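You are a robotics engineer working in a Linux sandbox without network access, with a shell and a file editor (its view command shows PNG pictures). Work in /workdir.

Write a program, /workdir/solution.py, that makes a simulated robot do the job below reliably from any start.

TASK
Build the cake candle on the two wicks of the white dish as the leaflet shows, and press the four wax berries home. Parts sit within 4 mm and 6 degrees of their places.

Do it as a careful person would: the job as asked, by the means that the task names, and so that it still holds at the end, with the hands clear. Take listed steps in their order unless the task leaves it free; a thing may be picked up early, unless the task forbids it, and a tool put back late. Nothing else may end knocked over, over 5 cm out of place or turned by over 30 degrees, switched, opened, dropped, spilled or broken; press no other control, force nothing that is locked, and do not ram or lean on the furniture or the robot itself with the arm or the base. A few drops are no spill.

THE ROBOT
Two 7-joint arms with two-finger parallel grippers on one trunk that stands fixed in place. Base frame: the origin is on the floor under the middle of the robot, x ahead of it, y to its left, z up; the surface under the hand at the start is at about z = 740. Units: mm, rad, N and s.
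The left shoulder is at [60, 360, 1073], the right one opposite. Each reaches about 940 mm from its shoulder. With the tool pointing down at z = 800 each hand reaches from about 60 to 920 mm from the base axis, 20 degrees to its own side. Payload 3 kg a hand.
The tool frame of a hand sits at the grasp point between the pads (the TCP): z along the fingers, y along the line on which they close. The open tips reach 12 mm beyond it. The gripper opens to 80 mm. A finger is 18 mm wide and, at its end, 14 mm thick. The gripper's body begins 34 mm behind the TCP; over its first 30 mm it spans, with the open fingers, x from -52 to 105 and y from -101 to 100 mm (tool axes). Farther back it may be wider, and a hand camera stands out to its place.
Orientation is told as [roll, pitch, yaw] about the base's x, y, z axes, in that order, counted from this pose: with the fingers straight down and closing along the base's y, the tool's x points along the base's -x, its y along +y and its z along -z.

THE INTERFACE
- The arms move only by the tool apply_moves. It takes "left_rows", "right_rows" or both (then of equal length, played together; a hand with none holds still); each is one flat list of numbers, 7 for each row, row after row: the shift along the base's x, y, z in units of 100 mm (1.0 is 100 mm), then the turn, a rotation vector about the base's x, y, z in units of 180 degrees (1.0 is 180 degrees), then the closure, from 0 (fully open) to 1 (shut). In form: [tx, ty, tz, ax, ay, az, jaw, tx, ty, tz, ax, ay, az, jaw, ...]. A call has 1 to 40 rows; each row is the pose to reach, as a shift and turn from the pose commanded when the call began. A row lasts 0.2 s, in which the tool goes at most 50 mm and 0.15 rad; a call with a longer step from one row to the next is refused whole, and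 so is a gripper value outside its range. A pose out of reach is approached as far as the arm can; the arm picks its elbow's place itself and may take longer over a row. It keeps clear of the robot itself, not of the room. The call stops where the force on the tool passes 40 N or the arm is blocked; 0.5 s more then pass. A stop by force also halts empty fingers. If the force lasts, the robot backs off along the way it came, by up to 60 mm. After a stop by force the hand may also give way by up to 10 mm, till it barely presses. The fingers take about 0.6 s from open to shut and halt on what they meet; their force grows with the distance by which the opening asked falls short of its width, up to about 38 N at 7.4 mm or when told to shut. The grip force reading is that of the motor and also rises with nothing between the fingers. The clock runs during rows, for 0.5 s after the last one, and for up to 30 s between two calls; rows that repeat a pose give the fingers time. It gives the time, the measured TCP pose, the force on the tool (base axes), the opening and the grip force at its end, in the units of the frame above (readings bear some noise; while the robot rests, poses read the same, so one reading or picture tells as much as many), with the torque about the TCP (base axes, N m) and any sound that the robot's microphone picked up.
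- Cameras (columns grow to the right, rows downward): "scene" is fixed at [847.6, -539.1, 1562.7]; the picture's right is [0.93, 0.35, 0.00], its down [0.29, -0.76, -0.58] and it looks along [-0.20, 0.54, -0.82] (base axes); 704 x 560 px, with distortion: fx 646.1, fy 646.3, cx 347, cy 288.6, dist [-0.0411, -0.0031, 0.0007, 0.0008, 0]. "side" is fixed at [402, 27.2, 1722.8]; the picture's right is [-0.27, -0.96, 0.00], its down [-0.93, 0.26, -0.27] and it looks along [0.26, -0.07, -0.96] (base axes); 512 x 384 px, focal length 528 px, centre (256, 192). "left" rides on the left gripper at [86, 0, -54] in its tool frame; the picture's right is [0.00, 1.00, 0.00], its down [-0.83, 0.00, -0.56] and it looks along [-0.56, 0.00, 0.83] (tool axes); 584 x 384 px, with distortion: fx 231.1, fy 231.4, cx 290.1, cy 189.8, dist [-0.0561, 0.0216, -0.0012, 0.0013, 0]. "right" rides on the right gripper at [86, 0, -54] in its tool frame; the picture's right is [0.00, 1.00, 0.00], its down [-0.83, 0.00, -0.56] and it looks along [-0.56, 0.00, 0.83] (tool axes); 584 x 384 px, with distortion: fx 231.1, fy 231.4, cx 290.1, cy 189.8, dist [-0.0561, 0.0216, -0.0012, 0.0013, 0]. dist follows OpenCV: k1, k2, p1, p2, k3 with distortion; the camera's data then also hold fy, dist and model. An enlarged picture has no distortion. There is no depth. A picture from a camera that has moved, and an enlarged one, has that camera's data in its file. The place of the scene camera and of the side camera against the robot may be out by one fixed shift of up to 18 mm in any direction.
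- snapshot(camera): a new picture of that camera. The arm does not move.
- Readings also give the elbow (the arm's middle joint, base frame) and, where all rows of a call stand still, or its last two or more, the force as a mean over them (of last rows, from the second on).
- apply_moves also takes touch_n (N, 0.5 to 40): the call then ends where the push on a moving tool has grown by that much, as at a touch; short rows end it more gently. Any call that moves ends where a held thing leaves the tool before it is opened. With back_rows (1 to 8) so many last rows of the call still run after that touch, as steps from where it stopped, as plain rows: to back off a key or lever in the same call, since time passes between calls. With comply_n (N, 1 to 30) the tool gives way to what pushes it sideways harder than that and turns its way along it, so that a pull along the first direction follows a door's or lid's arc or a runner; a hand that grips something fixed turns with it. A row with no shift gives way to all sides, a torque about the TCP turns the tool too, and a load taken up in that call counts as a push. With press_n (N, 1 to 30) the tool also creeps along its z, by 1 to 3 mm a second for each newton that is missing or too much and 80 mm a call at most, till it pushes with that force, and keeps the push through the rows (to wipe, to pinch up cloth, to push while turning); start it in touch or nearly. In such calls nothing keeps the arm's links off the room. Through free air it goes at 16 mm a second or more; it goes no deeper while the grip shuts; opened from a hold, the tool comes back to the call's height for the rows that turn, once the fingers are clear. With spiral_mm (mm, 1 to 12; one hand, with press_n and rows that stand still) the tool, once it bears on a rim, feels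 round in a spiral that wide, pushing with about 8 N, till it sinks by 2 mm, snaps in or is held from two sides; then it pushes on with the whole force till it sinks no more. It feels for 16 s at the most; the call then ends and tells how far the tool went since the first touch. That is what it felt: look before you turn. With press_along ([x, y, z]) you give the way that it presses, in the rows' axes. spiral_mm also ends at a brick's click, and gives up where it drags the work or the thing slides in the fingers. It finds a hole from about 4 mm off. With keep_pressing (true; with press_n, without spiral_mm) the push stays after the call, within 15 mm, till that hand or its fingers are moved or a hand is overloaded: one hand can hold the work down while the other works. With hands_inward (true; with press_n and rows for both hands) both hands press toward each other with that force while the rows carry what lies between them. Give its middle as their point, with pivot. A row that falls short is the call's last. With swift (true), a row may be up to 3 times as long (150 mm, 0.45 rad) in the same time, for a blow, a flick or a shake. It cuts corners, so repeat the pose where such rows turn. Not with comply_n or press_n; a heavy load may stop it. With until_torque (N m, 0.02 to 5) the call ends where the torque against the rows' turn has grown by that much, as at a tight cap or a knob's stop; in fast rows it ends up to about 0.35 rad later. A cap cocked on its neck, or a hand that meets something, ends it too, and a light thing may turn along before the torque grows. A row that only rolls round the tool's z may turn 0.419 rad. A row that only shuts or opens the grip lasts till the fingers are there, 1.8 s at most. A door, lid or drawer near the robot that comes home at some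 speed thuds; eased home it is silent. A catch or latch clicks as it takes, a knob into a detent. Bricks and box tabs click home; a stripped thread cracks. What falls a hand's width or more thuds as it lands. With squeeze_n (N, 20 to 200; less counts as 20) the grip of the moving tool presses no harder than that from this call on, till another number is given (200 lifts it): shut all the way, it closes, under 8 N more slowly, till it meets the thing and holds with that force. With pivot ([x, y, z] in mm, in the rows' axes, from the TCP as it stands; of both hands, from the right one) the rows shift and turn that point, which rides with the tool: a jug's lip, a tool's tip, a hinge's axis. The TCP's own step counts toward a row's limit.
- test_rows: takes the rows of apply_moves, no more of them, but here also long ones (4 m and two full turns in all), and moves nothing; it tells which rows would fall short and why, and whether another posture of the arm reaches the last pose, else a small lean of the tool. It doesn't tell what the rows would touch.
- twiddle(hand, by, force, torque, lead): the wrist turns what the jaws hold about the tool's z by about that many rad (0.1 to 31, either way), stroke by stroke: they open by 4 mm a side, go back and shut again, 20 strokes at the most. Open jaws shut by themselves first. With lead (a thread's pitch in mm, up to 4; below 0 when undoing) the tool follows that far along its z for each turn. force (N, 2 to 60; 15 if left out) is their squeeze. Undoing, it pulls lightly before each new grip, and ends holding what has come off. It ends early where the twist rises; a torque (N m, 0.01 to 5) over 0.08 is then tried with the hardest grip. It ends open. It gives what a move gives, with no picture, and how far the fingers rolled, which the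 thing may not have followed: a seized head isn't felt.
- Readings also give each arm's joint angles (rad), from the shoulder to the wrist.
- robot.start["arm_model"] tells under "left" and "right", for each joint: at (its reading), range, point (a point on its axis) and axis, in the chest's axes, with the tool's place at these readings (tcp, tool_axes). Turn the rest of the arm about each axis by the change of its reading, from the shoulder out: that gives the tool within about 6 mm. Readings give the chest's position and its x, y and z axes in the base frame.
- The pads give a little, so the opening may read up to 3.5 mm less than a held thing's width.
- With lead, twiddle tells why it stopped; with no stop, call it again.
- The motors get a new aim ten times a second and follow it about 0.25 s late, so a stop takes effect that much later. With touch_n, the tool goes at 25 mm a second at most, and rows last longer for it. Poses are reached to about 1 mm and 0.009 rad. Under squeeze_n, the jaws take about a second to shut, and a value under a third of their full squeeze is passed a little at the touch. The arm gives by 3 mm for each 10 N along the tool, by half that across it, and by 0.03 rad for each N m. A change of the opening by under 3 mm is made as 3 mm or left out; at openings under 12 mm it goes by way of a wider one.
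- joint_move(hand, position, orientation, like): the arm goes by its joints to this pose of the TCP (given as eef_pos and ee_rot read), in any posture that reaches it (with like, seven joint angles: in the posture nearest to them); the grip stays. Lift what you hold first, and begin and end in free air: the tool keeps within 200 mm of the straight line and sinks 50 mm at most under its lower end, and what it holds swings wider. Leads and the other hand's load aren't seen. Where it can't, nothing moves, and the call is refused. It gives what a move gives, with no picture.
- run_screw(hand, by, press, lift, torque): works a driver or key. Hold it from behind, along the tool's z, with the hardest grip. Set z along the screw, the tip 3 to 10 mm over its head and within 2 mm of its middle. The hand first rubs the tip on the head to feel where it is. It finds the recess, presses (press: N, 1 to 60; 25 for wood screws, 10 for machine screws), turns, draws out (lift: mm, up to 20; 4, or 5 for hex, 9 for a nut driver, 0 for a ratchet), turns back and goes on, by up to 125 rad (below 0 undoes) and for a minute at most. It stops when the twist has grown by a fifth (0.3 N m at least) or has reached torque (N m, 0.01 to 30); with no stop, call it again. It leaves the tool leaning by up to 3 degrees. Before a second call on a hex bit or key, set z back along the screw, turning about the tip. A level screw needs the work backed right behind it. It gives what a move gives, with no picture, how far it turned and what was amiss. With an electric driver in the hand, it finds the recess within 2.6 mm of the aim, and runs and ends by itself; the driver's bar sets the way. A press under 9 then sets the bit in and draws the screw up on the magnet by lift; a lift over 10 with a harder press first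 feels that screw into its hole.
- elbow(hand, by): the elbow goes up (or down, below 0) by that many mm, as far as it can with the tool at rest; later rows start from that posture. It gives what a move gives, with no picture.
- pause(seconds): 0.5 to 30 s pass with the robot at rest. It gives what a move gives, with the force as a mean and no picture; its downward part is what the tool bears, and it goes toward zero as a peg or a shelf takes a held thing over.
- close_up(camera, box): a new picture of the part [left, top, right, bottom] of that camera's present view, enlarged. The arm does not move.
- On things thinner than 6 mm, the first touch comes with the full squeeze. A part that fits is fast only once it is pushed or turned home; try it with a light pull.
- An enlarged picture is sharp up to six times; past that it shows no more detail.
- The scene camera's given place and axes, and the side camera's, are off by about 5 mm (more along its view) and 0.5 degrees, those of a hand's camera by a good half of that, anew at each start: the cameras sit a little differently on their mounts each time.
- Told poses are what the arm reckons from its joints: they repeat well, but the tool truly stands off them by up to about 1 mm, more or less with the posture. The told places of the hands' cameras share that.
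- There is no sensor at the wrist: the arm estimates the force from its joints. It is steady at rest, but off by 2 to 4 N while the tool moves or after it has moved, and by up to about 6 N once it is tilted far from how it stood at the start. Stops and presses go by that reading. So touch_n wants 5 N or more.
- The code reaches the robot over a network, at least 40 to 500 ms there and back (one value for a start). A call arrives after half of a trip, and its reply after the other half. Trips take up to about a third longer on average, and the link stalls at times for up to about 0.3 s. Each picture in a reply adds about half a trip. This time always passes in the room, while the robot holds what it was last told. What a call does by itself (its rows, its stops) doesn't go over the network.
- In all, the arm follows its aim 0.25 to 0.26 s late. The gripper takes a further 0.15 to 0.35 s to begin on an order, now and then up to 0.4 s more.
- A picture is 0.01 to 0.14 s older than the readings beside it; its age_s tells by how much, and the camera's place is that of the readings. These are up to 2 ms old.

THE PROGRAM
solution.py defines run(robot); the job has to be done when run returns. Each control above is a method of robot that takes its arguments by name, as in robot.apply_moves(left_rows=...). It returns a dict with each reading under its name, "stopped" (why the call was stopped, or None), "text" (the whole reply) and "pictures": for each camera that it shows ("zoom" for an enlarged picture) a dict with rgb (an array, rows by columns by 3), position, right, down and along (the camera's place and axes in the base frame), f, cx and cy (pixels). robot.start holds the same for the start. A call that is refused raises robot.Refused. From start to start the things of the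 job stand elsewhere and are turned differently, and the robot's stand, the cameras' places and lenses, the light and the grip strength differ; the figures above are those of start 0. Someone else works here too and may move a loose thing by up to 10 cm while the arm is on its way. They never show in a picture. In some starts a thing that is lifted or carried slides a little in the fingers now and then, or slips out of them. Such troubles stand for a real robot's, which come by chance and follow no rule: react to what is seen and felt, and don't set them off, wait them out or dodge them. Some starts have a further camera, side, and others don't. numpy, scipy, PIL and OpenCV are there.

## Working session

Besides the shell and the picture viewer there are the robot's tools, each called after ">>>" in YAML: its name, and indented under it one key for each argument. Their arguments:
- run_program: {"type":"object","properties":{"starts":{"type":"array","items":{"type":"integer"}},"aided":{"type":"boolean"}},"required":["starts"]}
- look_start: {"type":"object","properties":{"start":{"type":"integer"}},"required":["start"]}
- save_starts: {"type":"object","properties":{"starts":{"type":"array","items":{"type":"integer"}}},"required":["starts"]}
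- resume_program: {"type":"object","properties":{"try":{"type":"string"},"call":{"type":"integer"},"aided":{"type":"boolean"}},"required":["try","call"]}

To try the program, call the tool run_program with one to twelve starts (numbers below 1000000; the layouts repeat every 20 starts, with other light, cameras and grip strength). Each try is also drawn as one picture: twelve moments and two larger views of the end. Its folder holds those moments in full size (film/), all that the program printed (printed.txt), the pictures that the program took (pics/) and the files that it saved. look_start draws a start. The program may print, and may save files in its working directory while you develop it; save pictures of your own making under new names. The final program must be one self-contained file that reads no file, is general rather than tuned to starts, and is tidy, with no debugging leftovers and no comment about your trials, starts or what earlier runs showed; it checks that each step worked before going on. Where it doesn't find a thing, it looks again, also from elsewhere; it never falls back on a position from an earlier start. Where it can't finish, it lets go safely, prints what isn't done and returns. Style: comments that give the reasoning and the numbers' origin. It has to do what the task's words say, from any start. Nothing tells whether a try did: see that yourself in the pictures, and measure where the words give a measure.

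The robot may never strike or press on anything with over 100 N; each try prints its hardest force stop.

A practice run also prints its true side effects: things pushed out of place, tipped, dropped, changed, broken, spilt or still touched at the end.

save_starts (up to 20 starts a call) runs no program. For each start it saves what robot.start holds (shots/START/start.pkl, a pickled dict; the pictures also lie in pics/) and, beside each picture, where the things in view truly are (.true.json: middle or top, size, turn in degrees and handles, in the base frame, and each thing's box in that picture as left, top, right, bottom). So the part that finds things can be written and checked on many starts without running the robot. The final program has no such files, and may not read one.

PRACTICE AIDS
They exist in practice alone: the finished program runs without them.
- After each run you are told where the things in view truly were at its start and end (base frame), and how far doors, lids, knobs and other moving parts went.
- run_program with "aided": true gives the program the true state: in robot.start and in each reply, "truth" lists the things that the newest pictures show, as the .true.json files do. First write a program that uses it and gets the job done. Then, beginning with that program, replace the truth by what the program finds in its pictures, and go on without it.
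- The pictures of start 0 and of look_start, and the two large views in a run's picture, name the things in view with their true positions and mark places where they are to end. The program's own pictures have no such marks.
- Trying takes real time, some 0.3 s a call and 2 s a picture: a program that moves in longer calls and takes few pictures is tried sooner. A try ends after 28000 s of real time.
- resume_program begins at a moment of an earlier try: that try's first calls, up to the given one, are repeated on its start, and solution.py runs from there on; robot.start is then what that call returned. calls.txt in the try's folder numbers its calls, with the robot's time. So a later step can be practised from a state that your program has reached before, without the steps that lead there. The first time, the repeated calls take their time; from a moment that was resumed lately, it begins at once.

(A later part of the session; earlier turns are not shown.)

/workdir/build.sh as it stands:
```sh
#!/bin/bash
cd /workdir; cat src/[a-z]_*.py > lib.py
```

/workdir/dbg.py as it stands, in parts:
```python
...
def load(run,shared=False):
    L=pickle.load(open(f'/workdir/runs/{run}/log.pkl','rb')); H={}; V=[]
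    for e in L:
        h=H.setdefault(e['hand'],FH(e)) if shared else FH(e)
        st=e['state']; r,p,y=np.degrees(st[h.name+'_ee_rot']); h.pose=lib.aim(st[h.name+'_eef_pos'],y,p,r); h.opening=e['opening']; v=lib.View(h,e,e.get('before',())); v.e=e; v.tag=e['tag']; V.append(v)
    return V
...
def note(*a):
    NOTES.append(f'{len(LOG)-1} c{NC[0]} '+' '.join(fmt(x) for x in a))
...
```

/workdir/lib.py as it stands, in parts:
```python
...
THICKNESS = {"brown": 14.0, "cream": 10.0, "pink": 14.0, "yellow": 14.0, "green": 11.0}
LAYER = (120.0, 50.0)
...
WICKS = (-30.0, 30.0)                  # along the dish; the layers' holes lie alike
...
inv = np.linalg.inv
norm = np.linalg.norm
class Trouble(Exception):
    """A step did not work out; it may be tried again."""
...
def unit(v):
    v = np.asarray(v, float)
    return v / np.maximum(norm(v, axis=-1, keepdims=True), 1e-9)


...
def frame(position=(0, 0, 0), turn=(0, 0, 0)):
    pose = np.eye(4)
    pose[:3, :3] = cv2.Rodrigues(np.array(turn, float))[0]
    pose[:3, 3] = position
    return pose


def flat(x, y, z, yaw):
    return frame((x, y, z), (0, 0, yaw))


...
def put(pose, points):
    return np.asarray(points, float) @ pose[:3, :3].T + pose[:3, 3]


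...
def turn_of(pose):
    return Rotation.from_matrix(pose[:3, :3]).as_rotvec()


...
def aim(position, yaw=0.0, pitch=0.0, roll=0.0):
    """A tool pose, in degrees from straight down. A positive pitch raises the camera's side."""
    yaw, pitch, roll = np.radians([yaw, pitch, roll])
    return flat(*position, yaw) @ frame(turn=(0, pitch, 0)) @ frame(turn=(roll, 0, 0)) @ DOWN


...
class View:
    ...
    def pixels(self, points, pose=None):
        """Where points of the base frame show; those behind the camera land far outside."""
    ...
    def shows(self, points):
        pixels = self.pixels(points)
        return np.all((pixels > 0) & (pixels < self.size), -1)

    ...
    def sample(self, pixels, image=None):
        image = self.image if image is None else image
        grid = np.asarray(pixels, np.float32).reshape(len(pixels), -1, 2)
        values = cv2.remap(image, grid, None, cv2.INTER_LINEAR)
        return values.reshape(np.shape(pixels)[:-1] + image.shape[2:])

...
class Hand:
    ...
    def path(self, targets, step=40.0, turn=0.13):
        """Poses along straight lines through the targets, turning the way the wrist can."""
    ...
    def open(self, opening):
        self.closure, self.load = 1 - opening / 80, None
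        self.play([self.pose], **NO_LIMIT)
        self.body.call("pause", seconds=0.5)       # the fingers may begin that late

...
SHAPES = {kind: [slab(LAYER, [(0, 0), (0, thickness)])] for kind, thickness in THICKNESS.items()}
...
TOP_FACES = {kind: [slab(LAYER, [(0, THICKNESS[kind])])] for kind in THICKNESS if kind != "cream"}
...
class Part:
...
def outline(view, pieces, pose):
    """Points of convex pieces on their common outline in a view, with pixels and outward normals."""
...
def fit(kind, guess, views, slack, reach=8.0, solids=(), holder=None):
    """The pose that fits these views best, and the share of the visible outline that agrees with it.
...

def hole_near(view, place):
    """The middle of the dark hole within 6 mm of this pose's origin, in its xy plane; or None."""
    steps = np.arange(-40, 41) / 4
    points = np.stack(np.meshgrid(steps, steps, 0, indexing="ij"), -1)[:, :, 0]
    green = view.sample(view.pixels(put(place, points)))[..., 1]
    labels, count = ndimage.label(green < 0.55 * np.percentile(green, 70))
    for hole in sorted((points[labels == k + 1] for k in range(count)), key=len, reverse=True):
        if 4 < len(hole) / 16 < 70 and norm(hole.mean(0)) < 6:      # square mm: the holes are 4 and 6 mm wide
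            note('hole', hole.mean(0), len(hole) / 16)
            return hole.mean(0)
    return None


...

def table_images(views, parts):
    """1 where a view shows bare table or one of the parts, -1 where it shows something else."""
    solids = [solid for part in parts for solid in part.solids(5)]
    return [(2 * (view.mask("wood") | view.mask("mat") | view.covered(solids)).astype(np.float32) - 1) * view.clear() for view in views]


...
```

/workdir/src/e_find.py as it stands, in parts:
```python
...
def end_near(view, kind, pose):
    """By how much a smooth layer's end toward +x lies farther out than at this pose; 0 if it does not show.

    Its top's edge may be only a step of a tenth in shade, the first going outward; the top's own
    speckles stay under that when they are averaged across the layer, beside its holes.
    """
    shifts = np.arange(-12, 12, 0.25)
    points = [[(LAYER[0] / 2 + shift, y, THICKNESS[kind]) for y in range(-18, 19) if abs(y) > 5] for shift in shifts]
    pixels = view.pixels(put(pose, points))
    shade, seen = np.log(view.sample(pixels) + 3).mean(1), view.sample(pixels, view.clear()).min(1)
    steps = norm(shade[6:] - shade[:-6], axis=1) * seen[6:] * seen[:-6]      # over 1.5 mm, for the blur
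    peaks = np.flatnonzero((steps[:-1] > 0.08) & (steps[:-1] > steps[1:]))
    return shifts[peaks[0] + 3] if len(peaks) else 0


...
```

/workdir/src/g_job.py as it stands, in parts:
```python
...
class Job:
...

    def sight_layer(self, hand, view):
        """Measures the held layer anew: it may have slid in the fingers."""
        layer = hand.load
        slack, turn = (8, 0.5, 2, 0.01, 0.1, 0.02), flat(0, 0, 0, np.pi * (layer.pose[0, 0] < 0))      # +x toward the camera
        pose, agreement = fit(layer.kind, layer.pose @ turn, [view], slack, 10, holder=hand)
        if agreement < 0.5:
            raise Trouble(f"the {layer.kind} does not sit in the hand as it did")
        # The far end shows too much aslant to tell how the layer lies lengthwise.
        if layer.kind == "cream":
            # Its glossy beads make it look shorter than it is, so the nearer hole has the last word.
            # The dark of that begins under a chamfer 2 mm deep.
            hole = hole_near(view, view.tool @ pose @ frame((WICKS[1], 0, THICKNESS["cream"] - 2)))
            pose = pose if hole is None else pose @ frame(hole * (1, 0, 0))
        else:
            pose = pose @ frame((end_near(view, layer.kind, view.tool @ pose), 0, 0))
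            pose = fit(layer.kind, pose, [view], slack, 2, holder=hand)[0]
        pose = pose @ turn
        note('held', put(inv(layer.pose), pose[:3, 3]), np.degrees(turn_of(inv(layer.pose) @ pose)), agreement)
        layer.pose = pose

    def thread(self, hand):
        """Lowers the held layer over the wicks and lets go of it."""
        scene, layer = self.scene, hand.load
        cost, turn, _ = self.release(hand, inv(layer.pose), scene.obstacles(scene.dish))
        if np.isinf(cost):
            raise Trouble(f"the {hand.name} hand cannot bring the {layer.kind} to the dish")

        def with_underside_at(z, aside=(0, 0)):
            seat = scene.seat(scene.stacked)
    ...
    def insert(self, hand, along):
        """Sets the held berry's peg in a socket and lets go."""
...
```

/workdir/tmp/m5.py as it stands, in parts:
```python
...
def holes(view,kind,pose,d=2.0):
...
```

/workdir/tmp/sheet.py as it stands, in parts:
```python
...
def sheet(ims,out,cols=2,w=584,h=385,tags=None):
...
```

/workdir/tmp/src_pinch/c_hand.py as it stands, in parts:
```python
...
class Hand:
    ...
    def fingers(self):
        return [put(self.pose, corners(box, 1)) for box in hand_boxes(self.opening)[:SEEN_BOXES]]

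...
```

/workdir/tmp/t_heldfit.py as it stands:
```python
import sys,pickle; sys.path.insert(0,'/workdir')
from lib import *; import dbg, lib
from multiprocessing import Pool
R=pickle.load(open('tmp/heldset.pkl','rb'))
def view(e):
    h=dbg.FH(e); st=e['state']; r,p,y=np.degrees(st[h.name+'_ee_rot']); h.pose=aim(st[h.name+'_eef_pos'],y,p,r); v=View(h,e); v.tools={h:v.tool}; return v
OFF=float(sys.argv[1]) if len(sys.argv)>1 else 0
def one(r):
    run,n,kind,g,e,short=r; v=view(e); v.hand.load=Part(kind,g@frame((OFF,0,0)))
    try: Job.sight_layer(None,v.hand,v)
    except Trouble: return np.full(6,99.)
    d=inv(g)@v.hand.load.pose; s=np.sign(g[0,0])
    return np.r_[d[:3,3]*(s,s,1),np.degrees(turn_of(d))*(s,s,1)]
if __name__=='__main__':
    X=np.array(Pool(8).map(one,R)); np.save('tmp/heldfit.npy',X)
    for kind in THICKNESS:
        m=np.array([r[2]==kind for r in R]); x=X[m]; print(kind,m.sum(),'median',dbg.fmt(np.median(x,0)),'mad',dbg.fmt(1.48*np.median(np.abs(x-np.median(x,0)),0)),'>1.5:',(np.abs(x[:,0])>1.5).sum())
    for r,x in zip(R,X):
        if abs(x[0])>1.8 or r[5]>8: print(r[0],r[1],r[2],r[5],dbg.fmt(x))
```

```bash
cd /workdir; python - <<'EOF'
import sys; sys.path.insert(0,'tmp'); from sub import sub
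sub('g_job.py','''            # Its glossy beads make it look shorter than it is, so the nearer hole has the last word.
            # The dark of that begins under a chamfer 2 mm deep.
            hole = hole_near(view, view.tool @ pose @ frame((WICKS[1], 0, THICKNESS["cream"] - 2)))
            pose = pose if hole is None else pose @ frame(hole * (1, 0, 0))
''','''            # Its outline repeats with the beads, so the nearer hole has the last word.
            # The dark of that begins under a chamfer 2 mm deep.
            for shift in (0, 10, -10):
                hole = hole_near(view, view.tool @ pose @ frame((WICKS[1] + shift, 0, THICKNESS["cream"] - 2)))
                if hole is not None:
                    pose = pose @ frame((hole[0] + shift, 0, 0))
                    break
''')
EOF
./build.sh; cat > tmp/t_h2.py <<'EOF'
import sys; sys.path.insert(0,'/workdir'); sys.path.insert(0,'/workdir/tmp'); sys.argv=sys.argv[:1]
from t_heldfit import *; from sheet import sheet
ims=[]
for r in R:
    if (r[0],r[1]) in [('037_start69',13),('042_start88',27),('047_start96',17),('042_start70',23)]:
        v=view(r[4]); g=r[3]; print(r[0],dbg.fmt(inv(g)[:3,3]),dbg.fmt(g[:3,2]))
        for o in (0,7,-7):
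            v.hand.load=Part(r[2],g@frame((o,0,0)))
            try: Job.sight_layer(None,v.hand,v); print('  ',o,dbg.fmt((inv(g)@v.hand.load.pose)[:3,3]),dbg.NOTES[-1])
            except Trouble as e: print('  ',o,e)
        ims.append(v.rgb[:,120:460])
sheet(ims,'tmp/s.png',4,340,384)
EOF
python tmp/t_h2.py
```

```text
037_start69 [-28.2 -0.60 16.7] [-0.21 0.00 -0.98]
   0 [-0.56 -0.70 0.17] -1 c0 held [-0.56 -0.70 0.17] [0.08 0.19 0.18] 0.94
   7 [29.2 -0.49 2.97] -1 c0 held [22.2 -0.49 2.97] [-0.06 -3.39 0.18] 0.63
   -7 [-0.55 -0.70 0.17] -1 c0 held [6.45 -0.70 0.17] [0.04 0.20 0.18] 0.95
042_start70 [0.42 -0.23 14.7] [-0.00 0.00 -1.00]
   0 [1.04 -0.13 -0.11] -1 c0 held [1.04 -0.13 -0.11] [0.07 0.24 0.39] 0.92
   7 [1.06 -0.15 -0.12] -1 c0 held [-5.94 -0.15 -0.12] [0.07 0.22 0.36] 0.91
   -7 the cream does not sit in the hand as it did
042_start88 [-42.3 -0.16 16.0] [0.21 -0.00 -0.98]
   0 [0.01 0.02 0.39] -1 c0 held [0.01 0.02 0.39] [-0.00 0.54 0.50] 0.79
   7 [22.8 0.20 0.20] -1 c0 held [15.8 0.20 0.20] [-0.02 0.50 0.47] 0.96
   -7 [-2.96 -0.01 0.41] -1 c0 held [4.04 -0.01 0.41] [0.00 0.47 0.50] 0.78
047_start96 [-27.6 0.71 14.2] [-0.00 0.00 -1.00]
   0 [0.76 0.36 0.54] -1 c0 held [0.76 0.36 0.54] [0.07 -0.11 -0.32] 0.75
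   7 [1.36 0.42 -0.89] -1 c0 held [-5.64 0.42 -0.89] [0.06 -3.23 -0.40] 0.65
   -7 [1.28 0.42 -0.97] -1 c0 held [8.28 0.42 -0.97] [0.18 -3.19 -0.47] 0.64
```

View /workdir/tmp/s.png

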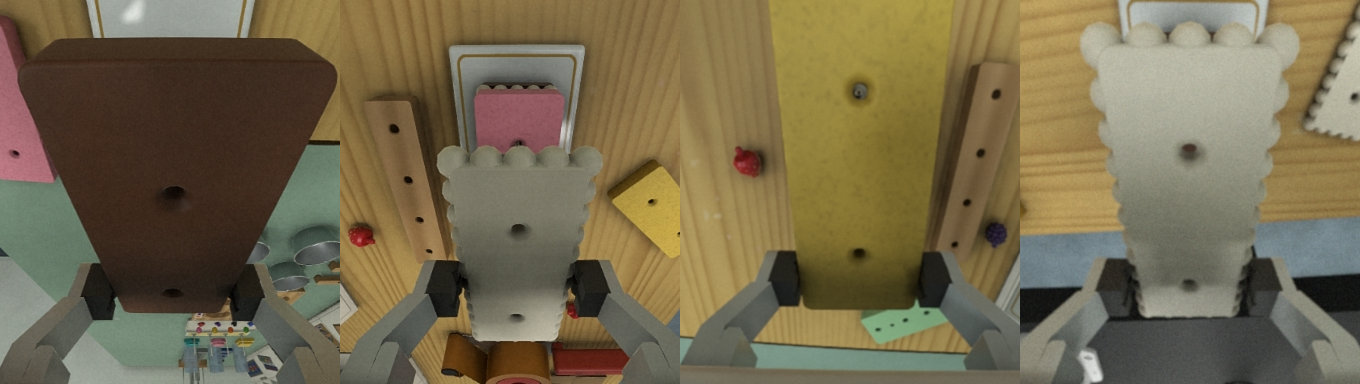

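```bash
cd /workdir; python - <<'EOF'
import sys,re; sys.path.insert(0,'tmp'); from sub import sub
s=open('src/g_job.py').read(); a=s.index('    def sight_layer'); b=s.index('    def thread')
s=s[:a]+'''    def sight_layer(self, hand, view):
        """Measures the held layer anew: it may have slid in the fingers."""
        layer = hand.load
        turn = flat(0, 0, 0, np.pi * (layer.pose[0, 0] < 0))       # +x toward the camera

        def lengthwise(pose):
            """Its far end shows too much aslant for the outline to tell where it is along its length."""
            return pose @ frame((end_near(view, layer.kind, view.tool @ pose), 0, 0))

        pose = lengthwise(layer.pose @ turn)
        for reach in (10, 2):
            pose, agreement = fit(layer.kind, pose, [view], (8, 0.5, 2, 0.01, 0.1, 0.02), reach, holder=hand)
            pose = lengthwise(pose)
        note('held', put(inv(layer.pose), pose[:3, 3]), np.degrees(turn_of(inv(layer.pose) @ pose @ turn)), agreement)
        if agreement < 0.5:
            raise Trouble(f"the {layer.kind} does not sit in the hand as it did")
        layer.pose = pose @ turn

'''+s[b:]
open('src/g_job.py','w').write(s)
sub('e_find.py','''    """By how much a smooth layer's end toward +x lies farther out than at this pose; 0 if it does not show.

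    Its top's edge may be only a step of a tenth in shade, the first going outward; the top's own
    speckles stay under that when they are averaged across the layer, beside its holes.
    """
''','''    """By how much a layer's end toward +x lies farther out than at this pose; 0 if that does not show."""
    if kind == "cream":
        # Its outline repeats with the beads, so its hole tells. The dark of that begins under a chamfer 2 mm deep.
        for shift in (0, 10, -10):
            hole = hole_near(view, pose @ frame((WICKS[1] + shift, 0, THICKNESS[kind] - 2)))
            if hole is not None:
                return shift + hole[0]
        return 0
    # The top's edge may be only a step of a tenth in shade, but it is the first going outward:
    # the speckles make half of that when they are averaged across the layer, beside its holes.
''')
EOF
./build.sh; python tmp/t_heldfit.py | awk '$1 ~ /^[a-z]/ || $4<8 || $1 ~ /053/' | grep -v '99.0 99.0'; cp tmp/heldfit.npy tmp/h1.npy; for o in 7 -7; do python tmp/t_heldfit.py $o >/dev/null; python -c "
import numpy as np,pickle
a=np.load('tmp/h1.npy');b=np.load('tmp/heldfit.npy');R=pickle.load(open('tmp/heldset.pkl','rb'))
print((a[:,0]>50).sum(),[(r[0],r[1],r[2],float(round(y[0]-x[0],1))) for r,x,y in zip(R,a,b) if abs(x[0]-y[0])>1])"; done; cp tmp/h1.npy tmp/heldfit.npy
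```

```text
brown 46 median [-0.62 -0.02 -0.06 0.01 0.22 -0.01] mad [0.71 0.27 0.31 0.10 0.13 0.13] >1.5: 12
cream 73 median [0.42 0.04 0.28 0.00 -0.21 0.07] mad [0.53 0.37 0.44 0.13 0.17 0.25] >1.5: 6
pink 38 median [-0.20 0.04 0.05 -0.05 0.27 -0.07] mad [0.44 0.35 0.28 0.13 0.10 0.11] >1.5: 3
yellow 37 median [-0.16 0.00 0.13 -0.00 0.19 0.06] mad [0.52 0.23 0.31 0.08 0.17 0.09] >1.5: 2
green 38 median [0.09 0.07 0.30 -0.03 0.17 0.02] mad [0.65 0.28 0.42 0.11 0.17 0.10] >1.5: 4
037_start56 18 cream -1.12 [2.15 -0.33 0.28 0.16 -0.10 0.62]
037_start65 15 brown -0.26 [-2.15 -0.05 0.03 -0.10 0.30 -0.48]
042_start83 29 cream 0.06 [3.27 0.53 0.20 0.02 -0.46 0.11]
042_start83 38 yellow -1 [10.9 0.27 -0.65 -0.04 0.08 0.57]
042_start89 36 cream 0.78 [1.88 -0.04 0.41 0.04 -0.03 0.10]
042_start89 40 yellow 0.39 [2.49 0.33 0.13 -0.37 -0.01 -0.00]
048_start98 12 cream 0.74 [2.10 0.29 0.56 -0.13 0.02 0.07]
053_start115 57 brown 55 [-2.17 -0.16 -0.06 -0.02 0.22 0.04]
053_start115 58 brown 55 [-0.67 -0.14 -0.06 0.05 0.19 0.04]
053_start115 61 brown 55 [-2.15 -0.16 -0.05 -0.03 0.13 0.05]
053_start115 68 brown 55 [-1.83 -0.10 -0.07 0.12 -1.02 0.05]
053_start115 70 brown 55 [-1.77 -0.13 -0.07 0.02 -1.77 0.05]
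053_start115 83 brown 55 [-0.11 -0.13 0.19 -0.05 0.41 -0.21]
9 [('042_start88', 27, 'yellow', 22.8)]
9 [('042_start83', 38, 'yellow', -8.5), ('042_start88', 27, 'yellow', -3.0)]
```

```bash
cd /workdir; python - <<'EOF'
import sys,re; sys.path.insert(0,'tmp'); from sub import sub
sub('g_job.py','''        pose = lengthwise(layer.pose @ turn)
        for reach in (10, 2):
            pose, agreement = fit(layer.kind, pose, [view], (8, 0.5, 2, 0.01, 0.1, 0.02), reach, holder=hand)
            pose = lengthwise(pose)
''','''        pose = layer.pose @ turn
        for reach in (10, 2):
            pose, agreement = fit(layer.kind, lengthwise(pose), [view], (8, 0.5, 2, 0.01, 0.1, 0.02), reach, holder=hand)
        if layer.kind == "cream":      # its glossy beads make it look shorter than it is
            pose = lengthwise(pose)
''')
EOF
./build.sh; python tmp/t_heldfit.py | awk '$1 ~ /^[a-z]/ || $1 ~ /053/' | grep -v '99.0 99.0'; grep -v -E 'untwist|leaflet| face ' runs/053_start115/notes.txt | grep -B9 -A1 'yellow is not where' | cut -c1-125;  grep -v -E 'untwist|leaflet| face ' runs/053_start116/notes.txt | grep -B7 -A0 -E 'does not sit|cake is not' | cut -c1-125; grep -B8 -A3 'DROP blackberry' runs/053_start118/notes.txt | cut -c1-125
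```

```text
brown 46 median [-0.32 -0.02 -0.05 0.01 0.22 -0.01] mad [0.40 0.27 0.33 0.10 0.13 0.13] >1.5: 4
cream 73 median [0.42 0.04 0.28 0.00 -0.21 0.07] mad [0.53 0.37 0.44 0.13 0.17 0.25] >1.5: 6
pink 38 median [-0.11 0.04 0.05 -0.05 0.27 -0.07] mad [0.37 0.35 0.28 0.13 0.10 0.11] >1.5: 1
yellow 37 median [0.01 0.00 0.13 -0.00 0.19 0.06] mad [0.63 0.23 0.31 0.08 0.17 0.09] >1.5: 2
green 38 median [0.04 0.07 0.30 -0.03 0.17 0.02] mad [0.51 0.28 0.42 0.11 0.17 0.10] >1.5: 3
053_start115 57 brown 55 [-0.67 -0.15 -0.06 -0.02 0.22 0.04]
053_start115 58 brown 55 [-0.67 -0.14 -0.06 0.05 0.19 0.04]
053_start115 61 brown 55 [-0.65 -0.16 -0.05 -0.03 0.13 0.05]
053_start115 68 brown 55 [-0.33 -0.10 -0.04 0.12 -1.02 0.05]
053_start115 70 brown 55 [-0.27 -0.13 -0.03 0.02 -1.77 0.05]
053_start115 83 brown 55 [-0.11 -0.13 0.19 -0.05 0.41 -0.21]
91 c419 measure cream [464.8 -174.2 740.1] [1.65 0.00] 0.00 1.00
91 c419 grasp left 0.02 False [464.8 -174.2 754.6] [0.00 0.00 0.00] [24.9 2.64]
91 c424 shut 49.3 27.0
92 c429 hole [-0.40 -0.39 0.00] 16.3
92 c429 held [-1.20 -0.19 0.26] [-0.05 0.03 0.00] 0.85
92 c429 dish [558.8 -31.0 740.0] [0.46 0.00] 0.92
92 c432 thread 0 0.73 [-0.40 -0.40 -0.30] [0 0] 3.14
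93 c436 >> add_layer
94 c444 measure yellow [450.0 130.1 740.0] [0.00 0.00] 0.00 0.00
94 c444 TROUBLE the yellow is not where it was
104 c472 slab dish 1.25 [558.0 -30.0]
98 c457 dish [456.8 62.8 739.9] [0.00 0.00] 0.00
99 c461 dish [456.8 62.6 739.9] [0.23 0.00] 0.96
99 c470 thread 0 44.0 [-0.30 -1.40 1.10] [-0.80 -1.39] 3.14
100 c472 held [-0.71 0.12 2.69] [0.13 3.34 0.18] 0.66
100 c472 dish [456.8 62.6 739.9] [0.00 0.00] 0.00
101 c476 dish [456.9 62.8 739.9] [0.23 0.00] 0.99
101 c481 thread 0 45.0 [-0.30 -0.40 2.40] [-0.80 1.39] 3.14
102 c483 TROUBLE the cream does not sit in the hand as it did
--
368 c1801 under -0.48 [-0.30 -0.20 0.50] 12.2
368 c1803 slot 8.20 0.00
370 c1812 sight left [661.2 -82.4 901.0] [0.00 -0.02 1.00] 0.99
370 c1812 rests [-17.5 -0.52 1.72]
370 c1816 taken 18.7 18.4
373 c1831 inspect [-0.14 -0.07 5.45] [-0.73 0.11 5.78] [-0.02 0.00 -1.00] [-0.43 0.07 22.6] 0.94
374 c1839 icing [-0.77 0.51 0.63] 0.53
374 c1839 TROUBLE the cake is not where it was
```

```bash
cd /workdir; grep -v -E 'untwist|leaflet| face ' runs/053_start116/notes.txt | grep -B28 -A0 -E 'does not sit' | grep -E 'grasp|thread|held' | cut -c1-125; grep -B3 -A1 -E 'DROP (black|straw)berry|strawberry slipped' runs/053_start118/notes.txt | cut -c1-125; python - <<'EOF'
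import sys; sys.path.insert(0,'/workdir'); sys.path.insert(0,'tmp')
import pickle; from sheet import sheet
L=pickle.load(open('runs/053_start116/log.pkl','rb')); 
sheet([L[i]['rgb'] for i in (92,96,102,374)],'tmp/s.png',2,584,385,[str(i) for i in (92,96,102,374)])
EOF
```

```text
89 c396 grasp right 1.66 False [400.0 166.3 756.1] [0.00 12.0 0.00] [6.74 2.51]
90 c408 held [-14.2 -0.05 -0.87] [-0.03 -2.10 0.23] 0.75
91 c417 thread 0 48.2 [0.20 0.10 1.80] [0 0] 3.14
92 c419 held [0.91 0.02 -0.34] [-0.01 -1.57 -0.08] 0.73
93 c428 thread 0 48.3 [0.40 -0.90 2.30] [1.60 0.00] 3.14
94 c430 held [21.7 -0.05 -4.20] [-0.03 13.1 0.03] 0.69
95 c442 thread 0 38.1 [1.60 -1.40 2.80] [-1.60 0.00] 3.14
96 c444 held [-1.31 -0.18 7.21] [-0.11 4.10 0.05] 0.69
97 c455 thread 0 43.2 [0.70 -0.70 0.60] [0.80 1.39] 3.14
98 c457 held [-0.95 0.15 3.21] [-0.06 3.55 0.37] 0.68
99 c470 thread 0 44.0 [-0.30 -1.40 1.10] [-0.80 -1.39] 3.14
100 c472 held [-0.71 0.12 2.69] [0.13 3.34 0.18] 0.66
101 c481 thread 0 45.0 [-0.30 -0.40 2.40] [-0.80 1.39] 3.14
33 c156 measure strawberry [396.4 -80.4 752.5] [2.42 0.15] 58.8 0.99
33 c156 grasp left 5.07 False [392.6 -79.4 757.0] [0.00 0.00 0.00] [2.26 5.01]
33 c161 shut 19.1 18.6
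33 c164 DROP strawberry [396.1 -81.5 876.0]
33 c165 SOUND [heard: thud]
33 c172 TROUBLE the strawberry slipped out of the left hand
33 c181 untwist left [0.17 -0.36 -0.30 2.50 -0.12 1.00 -0.05] None
```

View /workdir/tmp/s.png

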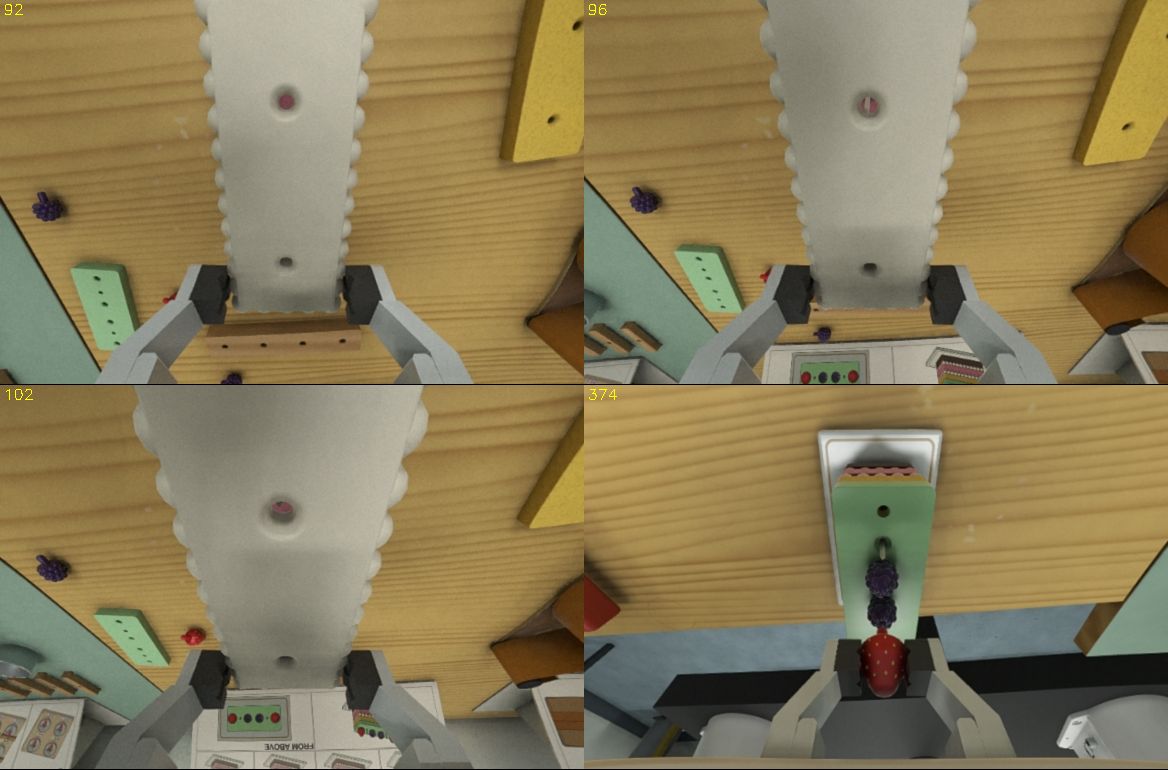

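```bash
cd /workdir; python - <<'EOF'
import sys,re; sys.path.insert(0,'tmp'); from sub import sub
s=open('src/e_find.py').read(); a=s.index('def hole_near'); b=s.index('def table_images')
s=s[:a]+'''def hole_near(view, place, see_through=False):
    """The middle of the hole within 6 mm of this pose's origin, in its xy plane; or None.

    It is dark, unless the camera looks right through it at another colour.
    """
    steps = np.arange(-40, 41) / 4
    points = np.stack(np.meshgrid(steps, steps, 0, indexing="ij"), -1)[:, :, 0]
    colours = view.sample(view.pixels(put(place, points))) + 1
    shades = np.log(colours / np.percentile(colours, 70, axis=(0, 1)))
    labels, count = ndimage.label((shades[..., 1] < -0.6) | see_through & ((np.ptp(shades, axis=2) > 0.3) | (shades[..., 1] > 0.5)))
    for hole in sorted((points[labels == k + 1] for k in range(count)), key=len, reverse=True):
        if 4 < len(hole) / 16 < 70 and norm(hole.mean(0)) < 6:      # square mm: the holes are 4 and 6 mm wide
            note('hole', hole.mean(0), len(hole) / 16)
            return hole.mean(0)
    return None


def lengthwise(view, kind, pose):
    """How far a layer lies along its x from this pose, by its end or its hole toward +x; 0 if neither shows."""
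    shifts = np.arange(-12, 12, 0.25)
    points = put(pose, [[(LAYER[0] / 2 + shift, y, THICKNESS[kind]) for y in range(-18, 19) if abs(y) > 5] for shift in shifts])
    if kind in TOP_FACES and view.shows(points).all():
        # The top's edge may be only a step of a tenth in shade, but it is the first going outward:
        # the speckles make half of that when they are averaged across the layer, beside its holes.
        shade = np.log(view.sample(view.pixels(points)) + 3).mean(1)
        steps = norm(shade[6:] - shade[:-6], axis=1)       # over 1.5 mm, for the blur
        peaks = np.flatnonzero((steps[:-1] > 0.08) & (steps[:-1] > steps[1:]))
        return shifts[peaks[0] + 3] if len(peaks) else 0
    for shift in (0, 10, -10):
        bore = pose @ frame((WICKS[1] + shift, 0, THICKNESS[kind] - 2))       # under a chamfer 2 mm deep
        hole = hole_near(view, bore, unit(view.eye - bore[:3, 3]) @ bore[:3, 2] > 0.9)
        if hole is not None:
            return shift + hole[0]
    return 0


'''+s[b:]
open('src/e_find.py','w').write(s)
s=open('src/g_job.py').read(); a=s.index('    def sight_layer'); b=s.index('    def thread')
s=s[:a]+'''    def sight_layer(self, hand, view):
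        """Measures the held layer anew: it may have slid in the fingers.

        Its outline tells little of a slide along its length, for the far end shows much aslant and a
        cream's beads repeat. So the outline is only left to refine that, on a smooth layer.
        """
        layer = hand.load
        turn = flat(0, 0, 0, np.pi * (layer.pose[0, 0] < 0))       # +x toward the camera
        pose = layer.pose @ turn
        for reach, slack in ((10, 0), (4, 0), (2, layer.kind in TOP_FACES)):
            pose = pose @ frame((lengthwise(view, layer.kind, view.tool @ pose), 0, 0))
            pose, agreement = fit(layer.kind, pose, [view], (slack, 0.5, 2, 0.01, 0.1, 0.02), reach, holder=hand)
        note('held', put(inv(layer.pose), pose[:3, 3]), np.degrees(turn_of(inv(layer.pose) @ pose @ turn)), agreement)
        if agreement < 0.5:
            raise Trouble(f"the {layer.kind} does not sit in the hand as it did")
        layer.pose = pose @ turn

'''+s[b:]
open('src/g_job.py','w').write(s)
import pickle
sys.path.insert(0,'.')
from lib import *; import dbg
R=pickle.load(open('tmp/heldset.pkl','rb')); V=dbg.load('053_start116')
g=inv(aim((-42,0,2.5+12*np.cos(np.radians(12))+9*np.sin(np.radians(12))),0,12))
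for n in (90,92,94): R.append(('053_start116',n,'cream',g,V[n].e,55))
pickle.dump(R,open('tmp/heldset.pkl','wb'))
EOF
./build.sh; python tmp/t_heldfit.py | awk '$1 ~ /^[a-z]/ || $4<8 || $1 ~ /053/' | grep -v '99.0 99.0'; cp tmp/heldfit.npy tmp/h1.npy; for o in 7 -7; do python tmp/t_heldfit.py $o >/dev/null; python -c "
import numpy as np,pickle
a=np.load('tmp/h1.npy');b=np.load('tmp/heldfit.npy');R=pickle.load(open('tmp/heldset.pkl','rb'))
print((a[:,0]>50).sum(),[(r[0],r[1],r[2],float(round(y[0]-x[0],1))) for r,x,y in zip(R,a,b) if abs(x[0]-y[0])>1])"; done; cp tmp/h1.npy tmp/heldfit.npy
```

```text
brown 46 median [-0.38 -0.02 -0.13 0.03 0.24 -0.01] mad [0.42 0.26 0.33 0.13 0.15 0.13] >1.5: 4
cream 76 median [0.92 0.29 0.86 0.09 0.01 0.14] mad [1.58 0.85 1.13 0.30 0.69 0.61] >1.5: 33
pink 38 median [-0.18 0.04 0.06 -0.07 0.31 -0.07] mad [0.42 0.35 0.28 0.15 0.12 0.11] >1.5: 1
yellow 37 median [0.03 0.01 0.10 -0.01 0.23 0.07] mad [0.54 0.24 0.30 0.09 0.20 0.09] >1.5: 3
green 38 median [0.05 0.07 0.32 -0.05 0.17 0.01] mad [0.50 0.28 0.42 0.13 0.18 0.09] >1.5: 4
037_start56 18 cream -1.12 [1.99 -0.40 0.22 0.16 0.37 0.68]
037_start65 15 brown -0.26 [-2.15 -0.05 0.03 -0.16 0.29 -0.49]
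042_start83 29 cream 0.06 [2.69 0.57 0.41 0.02 -0.43 0.06]
042_start83 38 yellow -1 [2.44 0.19 -0.62 -0.02 -0.01 0.59]
042_start89 40 yellow 0.39 [2.72 0.33 0.10 -0.37 -0.00 -0.00]
053_start115 57 brown 55 [-1.04 -0.14 -0.33 -0.11 0.40 0.04]
053_start115 58 brown 55 [-0.64 -0.16 -0.03 0.03 0.18 0.06]
053_start115 61 brown 55 [-1.03 -0.11 -0.35 -0.19 0.33 0.05]
053_start115 68 brown 55 [-0.76 -0.07 -0.36 0.05 -0.81 0.06]
053_start115 70 brown 55 [-0.65 -0.11 -0.31 0.04 -1.59 0.03]
053_start115 83 brown 55 [-0.05 -0.14 0.23 0.00 0.37 -0.19]
33 [('037_start56', 21, 'pink', -12.8), ('037_start57', 27, 'cream', -2.1), ('037_start57', 33, 'cream', -2.1), ('037_start59', 36, 'cream', 100.0), ('042_start80', 24, 'cream', 99.3), ('042_start84', 16, 'cream', -97.4), ('047_start106', 18, 'cream', -98.6), ('051_start114', 33, 'cream', 1.5)]
33 [('037_start52', 16, 'cream', -97.1), ('037_start52', 22, 'cream', 98.4), ('037_start57', 27, 'cream', -2.6), ('037_start57', 33, 'cream', -2.8), ('042_start70', 16, 'cream', -2.4), ('047_start106', 18, 'cream', -98.5), ('051_start114', 33, 'cream', 98.5)]
```

```bash
cd /workdir; python - <<'EOF'
import sys,re; sys.path.insert(0,'tmp'); from sub import sub
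sub('e_find.py','np.arange(-12, 12, 0.25)','np.arange(-16, 16, 0.25)')
s=open('src/g_job.py').read(); a=s.index('    def sight_layer'); b=s.index('    def thread')
s=s[:a]+'''    def sight_layer(self, hand, view):
        """Measures the held layer anew: it may have slid in the fingers.

        Its outline tells little of a slide along its length, for the far end shows much aslant and a
        cream's beads repeat. So the outline is only left to refine that, on a smooth layer.
        """
        layer, slack = hand.load, (8, 0.5, 2, 0.01, 0.1, 0.02)
        turn = flat(0, 0, 0, np.pi * (layer.pose[0, 0] < 0))       # +x toward the camera
        guess = layer.pose @ turn
        guess = guess @ frame((lengthwise(view, layer.kind, view.tool @ guess), 0, 0))
        pose, agreement = fit(layer.kind, guess, [view], slack, 10, holder=hand)
        pose = pose @ frame(put(inv(pose), guess[:3, 3]) * (1, 0, 0))
        pose = pose @ frame((lengthwise(view, layer.kind, view.tool @ pose), 0, 0))
        if layer.kind in TOP_FACES:
            pose, agreement = fit(layer.kind, pose, [view], slack, 2, holder=hand)
        note('held', put(inv(layer.pose), pose[:3, 3]), np.degrees(turn_of(inv(layer.pose) @ pose @ turn)), agreement)
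        if agreement < 0.5:
            raise Trouble(f"the {layer.kind} does not sit in the hand as it did")
        layer.pose = pose @ turn

'''+s[b:]
open('src/g_job.py','w').write(s)
EOF
./build.sh; python tmp/t_heldfit.py | awk '$1 ~ /^[a-z]/ || $4<8 || $1 ~ /053/' | grep -v '99.0 99.0'; cp tmp/heldfit.npy tmp/h1.npy; for o in 7 -7; do python tmp/t_heldfit.py $o >/dev/null; python -c "
import numpy as np,pickle
a=np.load('tmp/h1.npy');b=np.load('tmp/heldfit.npy');R=pickle.load(open('tmp/heldset.pkl','rb'))
print((a[:,0]>50).sum(),[(r[0],r[1],r[2],float(round(y[0]-x[0],1))) for r,x,y in zip(R,a,b) if abs(x[0]-y[0])>1])"; done; cp tmp/h1.npy tmp/heldfit.npy
```

```text
brown 46 median [-0.32 -0.02 -0.05 0.00 0.22 -0.01] mad [0.41 0.27 0.33 0.10 0.13 0.13] >1.5: 4
cream 76 median [0.47 0.06 0.31 0.00 -0.22 0.07] mad [0.57 0.31 0.41 0.08 0.17 0.20] >1.5: 9
pink 38 median [-0.15 0.03 0.05 -0.05 0.27 -0.07] mad [0.37 0.34 0.28 0.13 0.11 0.11] >1.5: 2
yellow 37 median [-0.01 0.01 0.11 0.00 0.20 0.06] mad [0.62 0.24 0.31 0.09 0.17 0.09] >1.5: 2
green 38 median [0.04 0.07 0.30 -0.03 0.17 0.02] mad [0.51 0.28 0.41 0.11 0.17 0.10] >1.5: 3
037_start56 21 pink 0.98 [-15.0 0.11 -0.08 0.08 0.03 0.02]
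037_start65 15 brown -0.26 [-2.15 -0.05 0.03 -0.10 0.30 -0.48]
042_start83 29 cream 0.06 [3.15 0.46 0.14 0.05 -0.34 0.15]
042_start83 38 yellow -1 [2.38 0.19 -0.63 -0.03 0.03 0.59]
042_start89 36 cream 0.78 [1.88 -0.03 0.39 0.02 -0.02 0.09]
042_start89 40 yellow 0.39 [2.75 0.32 0.12 -0.39 -0.02 -0.00]
048_start98 12 cream 0.74 [2.21 0.19 0.35 -0.13 -0.33 0.16]
053_start115 57 brown 55 [-0.67 -0.16 -0.07 -0.02 0.22 0.04]
053_start115 58 brown 55 [-0.67 -0.14 -0.06 0.05 0.19 0.04]
053_start115 61 brown 55 [-0.65 -0.16 -0.05 -0.03 0.13 0.05]
053_start115 68 brown 55 [-0.34 -0.10 -0.04 0.12 -1.02 0.05]
053_start115 70 brown 55 [-0.27 -0.13 -0.02 0.02 -1.77 0.05]
053_start115 83 brown 55 [-0.11 -0.13 0.19 -0.05 0.40 -0.21]
12 []
12 []
```

```bash
cd /workdir; cat > tmp/t_h2.py <<'EOF'
import sys; sys.path.insert(0,'/workdir'); sys.path.insert(0,'/workdir/tmp'); sys.argv=sys.argv[:1]
from t_heldfit import *; from sheet import sheet
ims=[]
for r in R:
    if (r[0],r[1]) in [('037_start56',21),('042_start83',38),('053_start116',90)]:
        v=view(r[4]); g=r[3]; kind=r[2]; g=g@flat(0,0,0,np.pi*(g[0,0]<0)); pose=v.tool@g
        shifts = np.arange(-16, 16, 0.25)
        points = put(pose, [[(LAYER[0] / 2 + shift, y, THICKNESS[kind]) for y in range(-18, 19) if abs(y) > 5] for shift in shifts])
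        shade = np.log(v.sample(v.pixels(points)) + 3).mean(1); steps = norm(shade[6:] - shade[:-6], axis=1)
        print(r[0],v.shows(points).all(),dbg.fmt(inv(g)[:3,3]),dbg.fmt(g[:3,2]),(steps[::4]*100).astype(int))
        im=v.rgb.copy()
        for p in outline(v,SHAPES[kind],pose)[1]: cv2.circle(im,tuple(p.round().astype(int)),0,(255,0,0),-1)
        ims.append(im[:,120:460])
sheet(ims,'tmp/s.png',3,425,480)
EOF
python tmp/t_h2.py; grep -A8 'c396 grasp' runs/053_start116/notes.txt | head -3;  grep -A8 -E '^38 .* held' runs/042_start83/notes.txt | head -8 | cut -c1-120
```

```text
037_start56 True [0.10 0.07 14.2] [0.00 -0.00 -1.00] [ 7  6  3  1  0  0  0  0  0  0  0  1  0  3 12 39 23  1  0 15 45  7  8  1
 11  5  9  5  5  1 28]
042_start83 False [-42.2 -0.39 16.4] [0.41 -0.00 -0.91] [  0   1   1   1   0   0   0   0   0   0   1   1   0   1   0   0 661 661
   0   0   0   0   0   0   0   0   0   0   0   0   0]
053_start116 True [42.0 0.00 16.1] [0.21 0.00 -0.98] [7 7 6 7 6 6 5 1 1 0 0 1 0 0 0 0 0 0 0 0 0 0 1 1 1 1 0 0 0 0 0]
89 c396 grasp right 1.66 False [400.0 166.3 756.1] [0.00 12.0 0.00] [6.74 2.51]
89 c402 shut 49.3 24.4
90 c408 held [-14.2 -0.05 -0.87] [-0.03 -2.10 0.23] 0.75
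38 c217 held [10.8 0.25 -0.65] [-0.04 -0.01 0.53] 0.91
38 c217 dish [603.2 74.4 739.9] [0.00 0.00] 0.00
38 c217 TROUBLE the dish is not where it was
38 c233 untwist right [-0.12 -0.35 -0.03 2.50 -0.01 0.99 -0.14] None
48 c255 leaflet 807.0 -0.02 84.0
48 c255 slab dish 1.32 [603.0 75.0]
48 c255 face yellow 0.00
48 c255 slab yellow 1.46 [465.0 -84.0]
```

View /workdir/tmp/s.png

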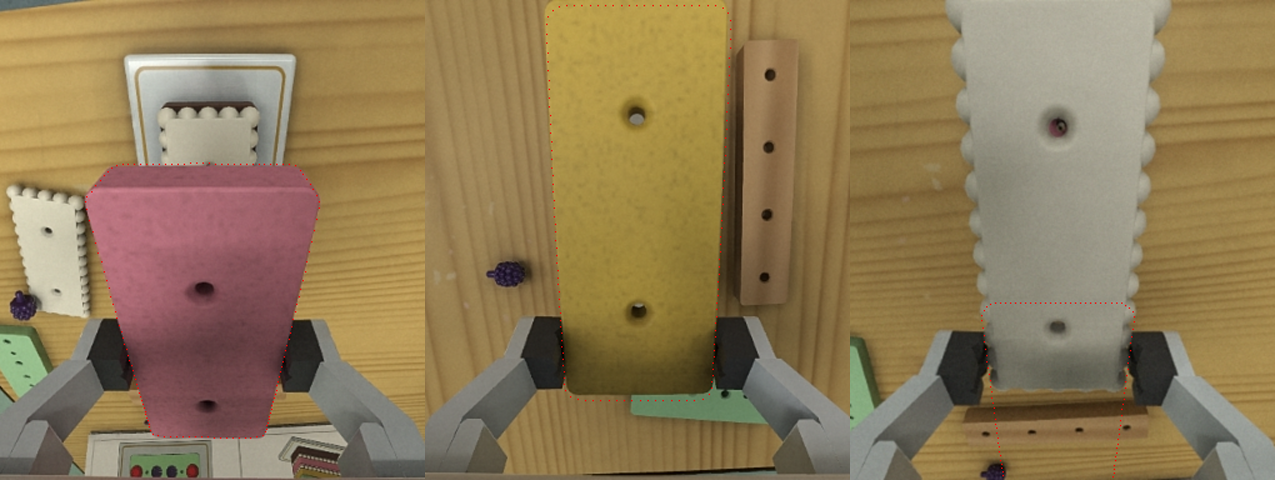

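```bash
cd /workdir; python - <<'EOF'
import sys,re; sys.path.insert(0,'tmp'); from sub import sub
s=open('src/e_find.py').read(); a=s.index('    shifts = np.arange(-16'); b=s.index('    for shift in (0, 10, -10)')
s=s[:a]+'''    shifts, top = np.arange(-16, 16, 0.25), THICKNESS[kind]

    def steps(z):
        """The change of colour over 1.5 mm about each shift, averaged across the layer beside its holes."""
        points = put(pose, [[(LAYER[0] / 2 + shift, y, z) for y in range(-18, 19) if abs(y) > 5] for shift in shifts])
        shade = np.log(view.sample(view.pixels(points)) + 3).mean(1)
        return norm(shade[6:] - shade[:-6], axis=1)

    if kind in TOP_FACES and view.shows(put(pose, (LAYER[0] / 2 + 16, 0, top))):
        # The top's edge may be only a step of a tenth in shade. Unlike a shadow, it has the outline right beyond it.
        edge, beyond = steps(top), steps(0 if put(inv(pose), view.eye)[0] > LAYER[0] / 2 else top)
        peaks = np.flatnonzero((edge > 0.08) & (edge == ndimage.maximum_filter(edge, 5)) & (ndimage.maximum_filter(beyond, 11) > 0.25))
        return shifts[peaks[0] + 3] if len(peaks) else 0
'''+s[b:]
s=s.replace("WICKS[1] + shift, 0, THICKNESS[kind] - 2))  ","WICKS[1] + shift, 0, top - 2))  ")
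open('src/e_find.py','w').write(s)
import pickle
sys.path.insert(0,'.')
from lib import *; import dbg
R=pickle.load(open('tmp/heldset.pkl','rb'))
g=inv(aim((42,0,2.5+12*np.cos(np.radians(12))+9*np.sin(np.radians(12))),0,12))
R=[r[:3]+(g,)+r[4:] if r[0]=='053_start116' else r for r in R]
pickle.dump(R,open('tmp/heldset.pkl','wb'))
EOF
./build.sh; python tmp/t_heldfit.py | awk '$1 ~ /^[a-z]/ || $4<8 || $1 ~ /053/' | grep -v '99.0 99.0'; cp tmp/heldfit.npy tmp/h1.npy; for o in 7 -7; do python tmp/t_heldfit.py $o >/dev/null; python -c "
import numpy as np,pickle
a=np.load('tmp/h1.npy');b=np.load('tmp/heldfit.npy');R=pickle.load(open('tmp/heldset.pkl','rb'))
print((a[:,0]>50).sum(),[(r[0],r[1],r[2],float(round(y[0]-x[0],1))) for r,x,y in zip(R,a,b) if abs(x[0]-y[0])>1])"; done; cp tmp/h1.npy tmp/heldfit.npy
```

```text
brown 46 median [-0.32 -0.02 -0.05 0.00 0.22 -0.01] mad [0.41 0.27 0.33 0.10 0.13 0.13] >1.5: 4
cream 76 median [0.46 0.06 0.24 -0.00 -0.23 0.06] mad [0.53 0.29 0.40 0.07 0.17 0.19] >1.5: 7
pink 38 median [-0.11 0.03 0.05 -0.05 0.27 -0.07] mad [0.37 0.34 0.28 0.13 0.10 0.11] >1.5: 1
yellow 37 median [-0.01 0.01 0.11 0.00 0.20 0.06] mad [0.62 0.24 0.31 0.09 0.17 0.09] >1.5: 2
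green 38 median [0.04 0.07 0.30 -0.03 0.17 0.02] mad [0.51 0.28 0.41 0.11 0.17 0.10] >1.5: 3
037_start65 15 brown -0.26 [-2.15 -0.05 0.03 -0.10 0.30 -0.48]
042_start83 29 cream 0.06 [3.15 0.46 0.14 0.05 -0.34 0.15]
042_start83 38 yellow -1 [2.38 0.19 -0.63 -0.03 0.03 0.59]
042_start89 36 cream 0.78 [1.88 -0.03 0.39 0.02 -0.02 0.09]
042_start89 40 yellow 0.39 [2.75 0.32 0.12 -0.39 -0.02 -0.00]
048_start98 12 cream 0.74 [2.21 0.19 0.35 -0.13 -0.33 0.16]
053_start115 57 brown 55 [-0.67 -0.16 -0.07 -0.02 0.22 0.04]
053_start115 58 brown 55 [-0.67 -0.14 -0.06 0.05 0.19 0.04]
053_start115 61 brown 55 [-0.65 -0.16 -0.05 -0.03 0.13 0.05]
053_start115 68 brown 55 [-0.34 -0.10 -0.04 0.12 -1.02 0.05]
053_start115 70 brown 55 [-0.27 -0.13 -0.02 0.02 -1.77 0.05]
053_start115 83 brown 55 [-0.11 -0.13 0.19 -0.05 0.40 -0.21]
053_start116 90 cream 55 [0.46 -0.09 -0.76 -0.00 -0.95 0.04]
053_start116 92 cream 55 [-0.08 0.07 0.08 -0.01 2.63 0.06]
10 []
10 []
```

```bash
cd /workdir; python - <<'EOF'
import glob,re
from collections import Counter
C=Counter(); 
for d in sorted(glob.glob('runs/04[2-9]*')+glob.glob('runs/05*')):
    try: N=open(d+'/notes.txt').read().split('\n')
    except: continue
    seq=[];kind=None;out=[]
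    for l in N:
        m=re.search(r'measure (\w+)',l)
        if m: kind=m[1]
        m=re.search(r'grasp (\w+) ([\d.]+)',l)
        if m: hand,cost=m[1],m[2]; seq=[]
        m=re.search(r'c\d+ thread (\d+) ([-\d.]+) \[.*\] \[(.*)\] ([\d.]+)',l)
        if m:
            seq.append(m[2])
            if float(m[2])<8:
                C[kind,len(seq)>1]+=1
                if len(seq)>1:
                    s=-1 if float(m[4])>1 else 1
                    out.append(f"{kind}/{hand[0]}/{cost} n={len(seq)} [{m[3]}] t{m[4]}")
    if out: print(d[5:],' | '.join(out))
print(C)
EOF
```

```text
042_start71 cream/r/0.03 n=3 [-1.60 0.00] t0
042_start74 brown/l/1.87 n=8 [2.51 1.45] t0 | cream/r/0.02 n=2 [1.60 0.00] t0 | yellow/l/1.23 n=8 [2.51 1.45] t0
042_start80 cream/r/0.88 n=3 [-1.60 0.00] t3.14 | yellow/r/0.01 n=3 [-1.60 0.00] t0
042_start81 pink/r/0.51 n=4 [0.80 1.39] t0 | yellow/r/0.02 n=4 [0.80 1.39] t0
042_start87 green/r/0.44 n=3 [-1.60 0.00] t3.14
042_start89 brown/l/1.87 n=2 [1.60 0.00] t0
047_start105 brown/r/1.89 n=3 [-1.60 0.00] t3.14
047_start106 yellow/l/1.23 n=2 [1.60 0.00] t0
047_start94 yellow/l/1.23 n=2 [1.60 0.00] t0
047_start96 brown/l/0.91 n=2 [1.60 0.00] t3.14 | cream/r/1.28 n=4 [0.80 1.39] t3.14 | yellow/r/2.06 n=6 [-0.80 1.39] t0
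049_start81 cream/r/2.00 n=3 [-1.60 0.00] t0
050_start81 cream/r/1.95 n=3 [-1.60 0.00] t0
050_start83 pink/r/1.51 n=4 [0.80 1.39] t0 | yellow/r/0.83 n=6 [-0.80 1.39] t0
051_start114 yellow/l/1.23 n=2 [1.60 0.00] t0
051_start129 brown/l/1.87 n=2 [1.60 0.00] t0
053_start115 yellow/r/1.60 n=6 [-0.80 1.39] t0
053_start116 yellow/r/2.06 n=4 [0.80 1.39] t0
053_start117 brown/l/0.56 n=3 [-1.60 0.00] t3.14
Counter({('cream', False): 59, ('pink', False): 31, ('green', False): 30, ('brown', False): 29, ('yellow', False): 23, ('yellow', True): 10, ('cream', True): 6, ('brown', True): 6, ('pink', True): 2, ('green', True): 1})
```

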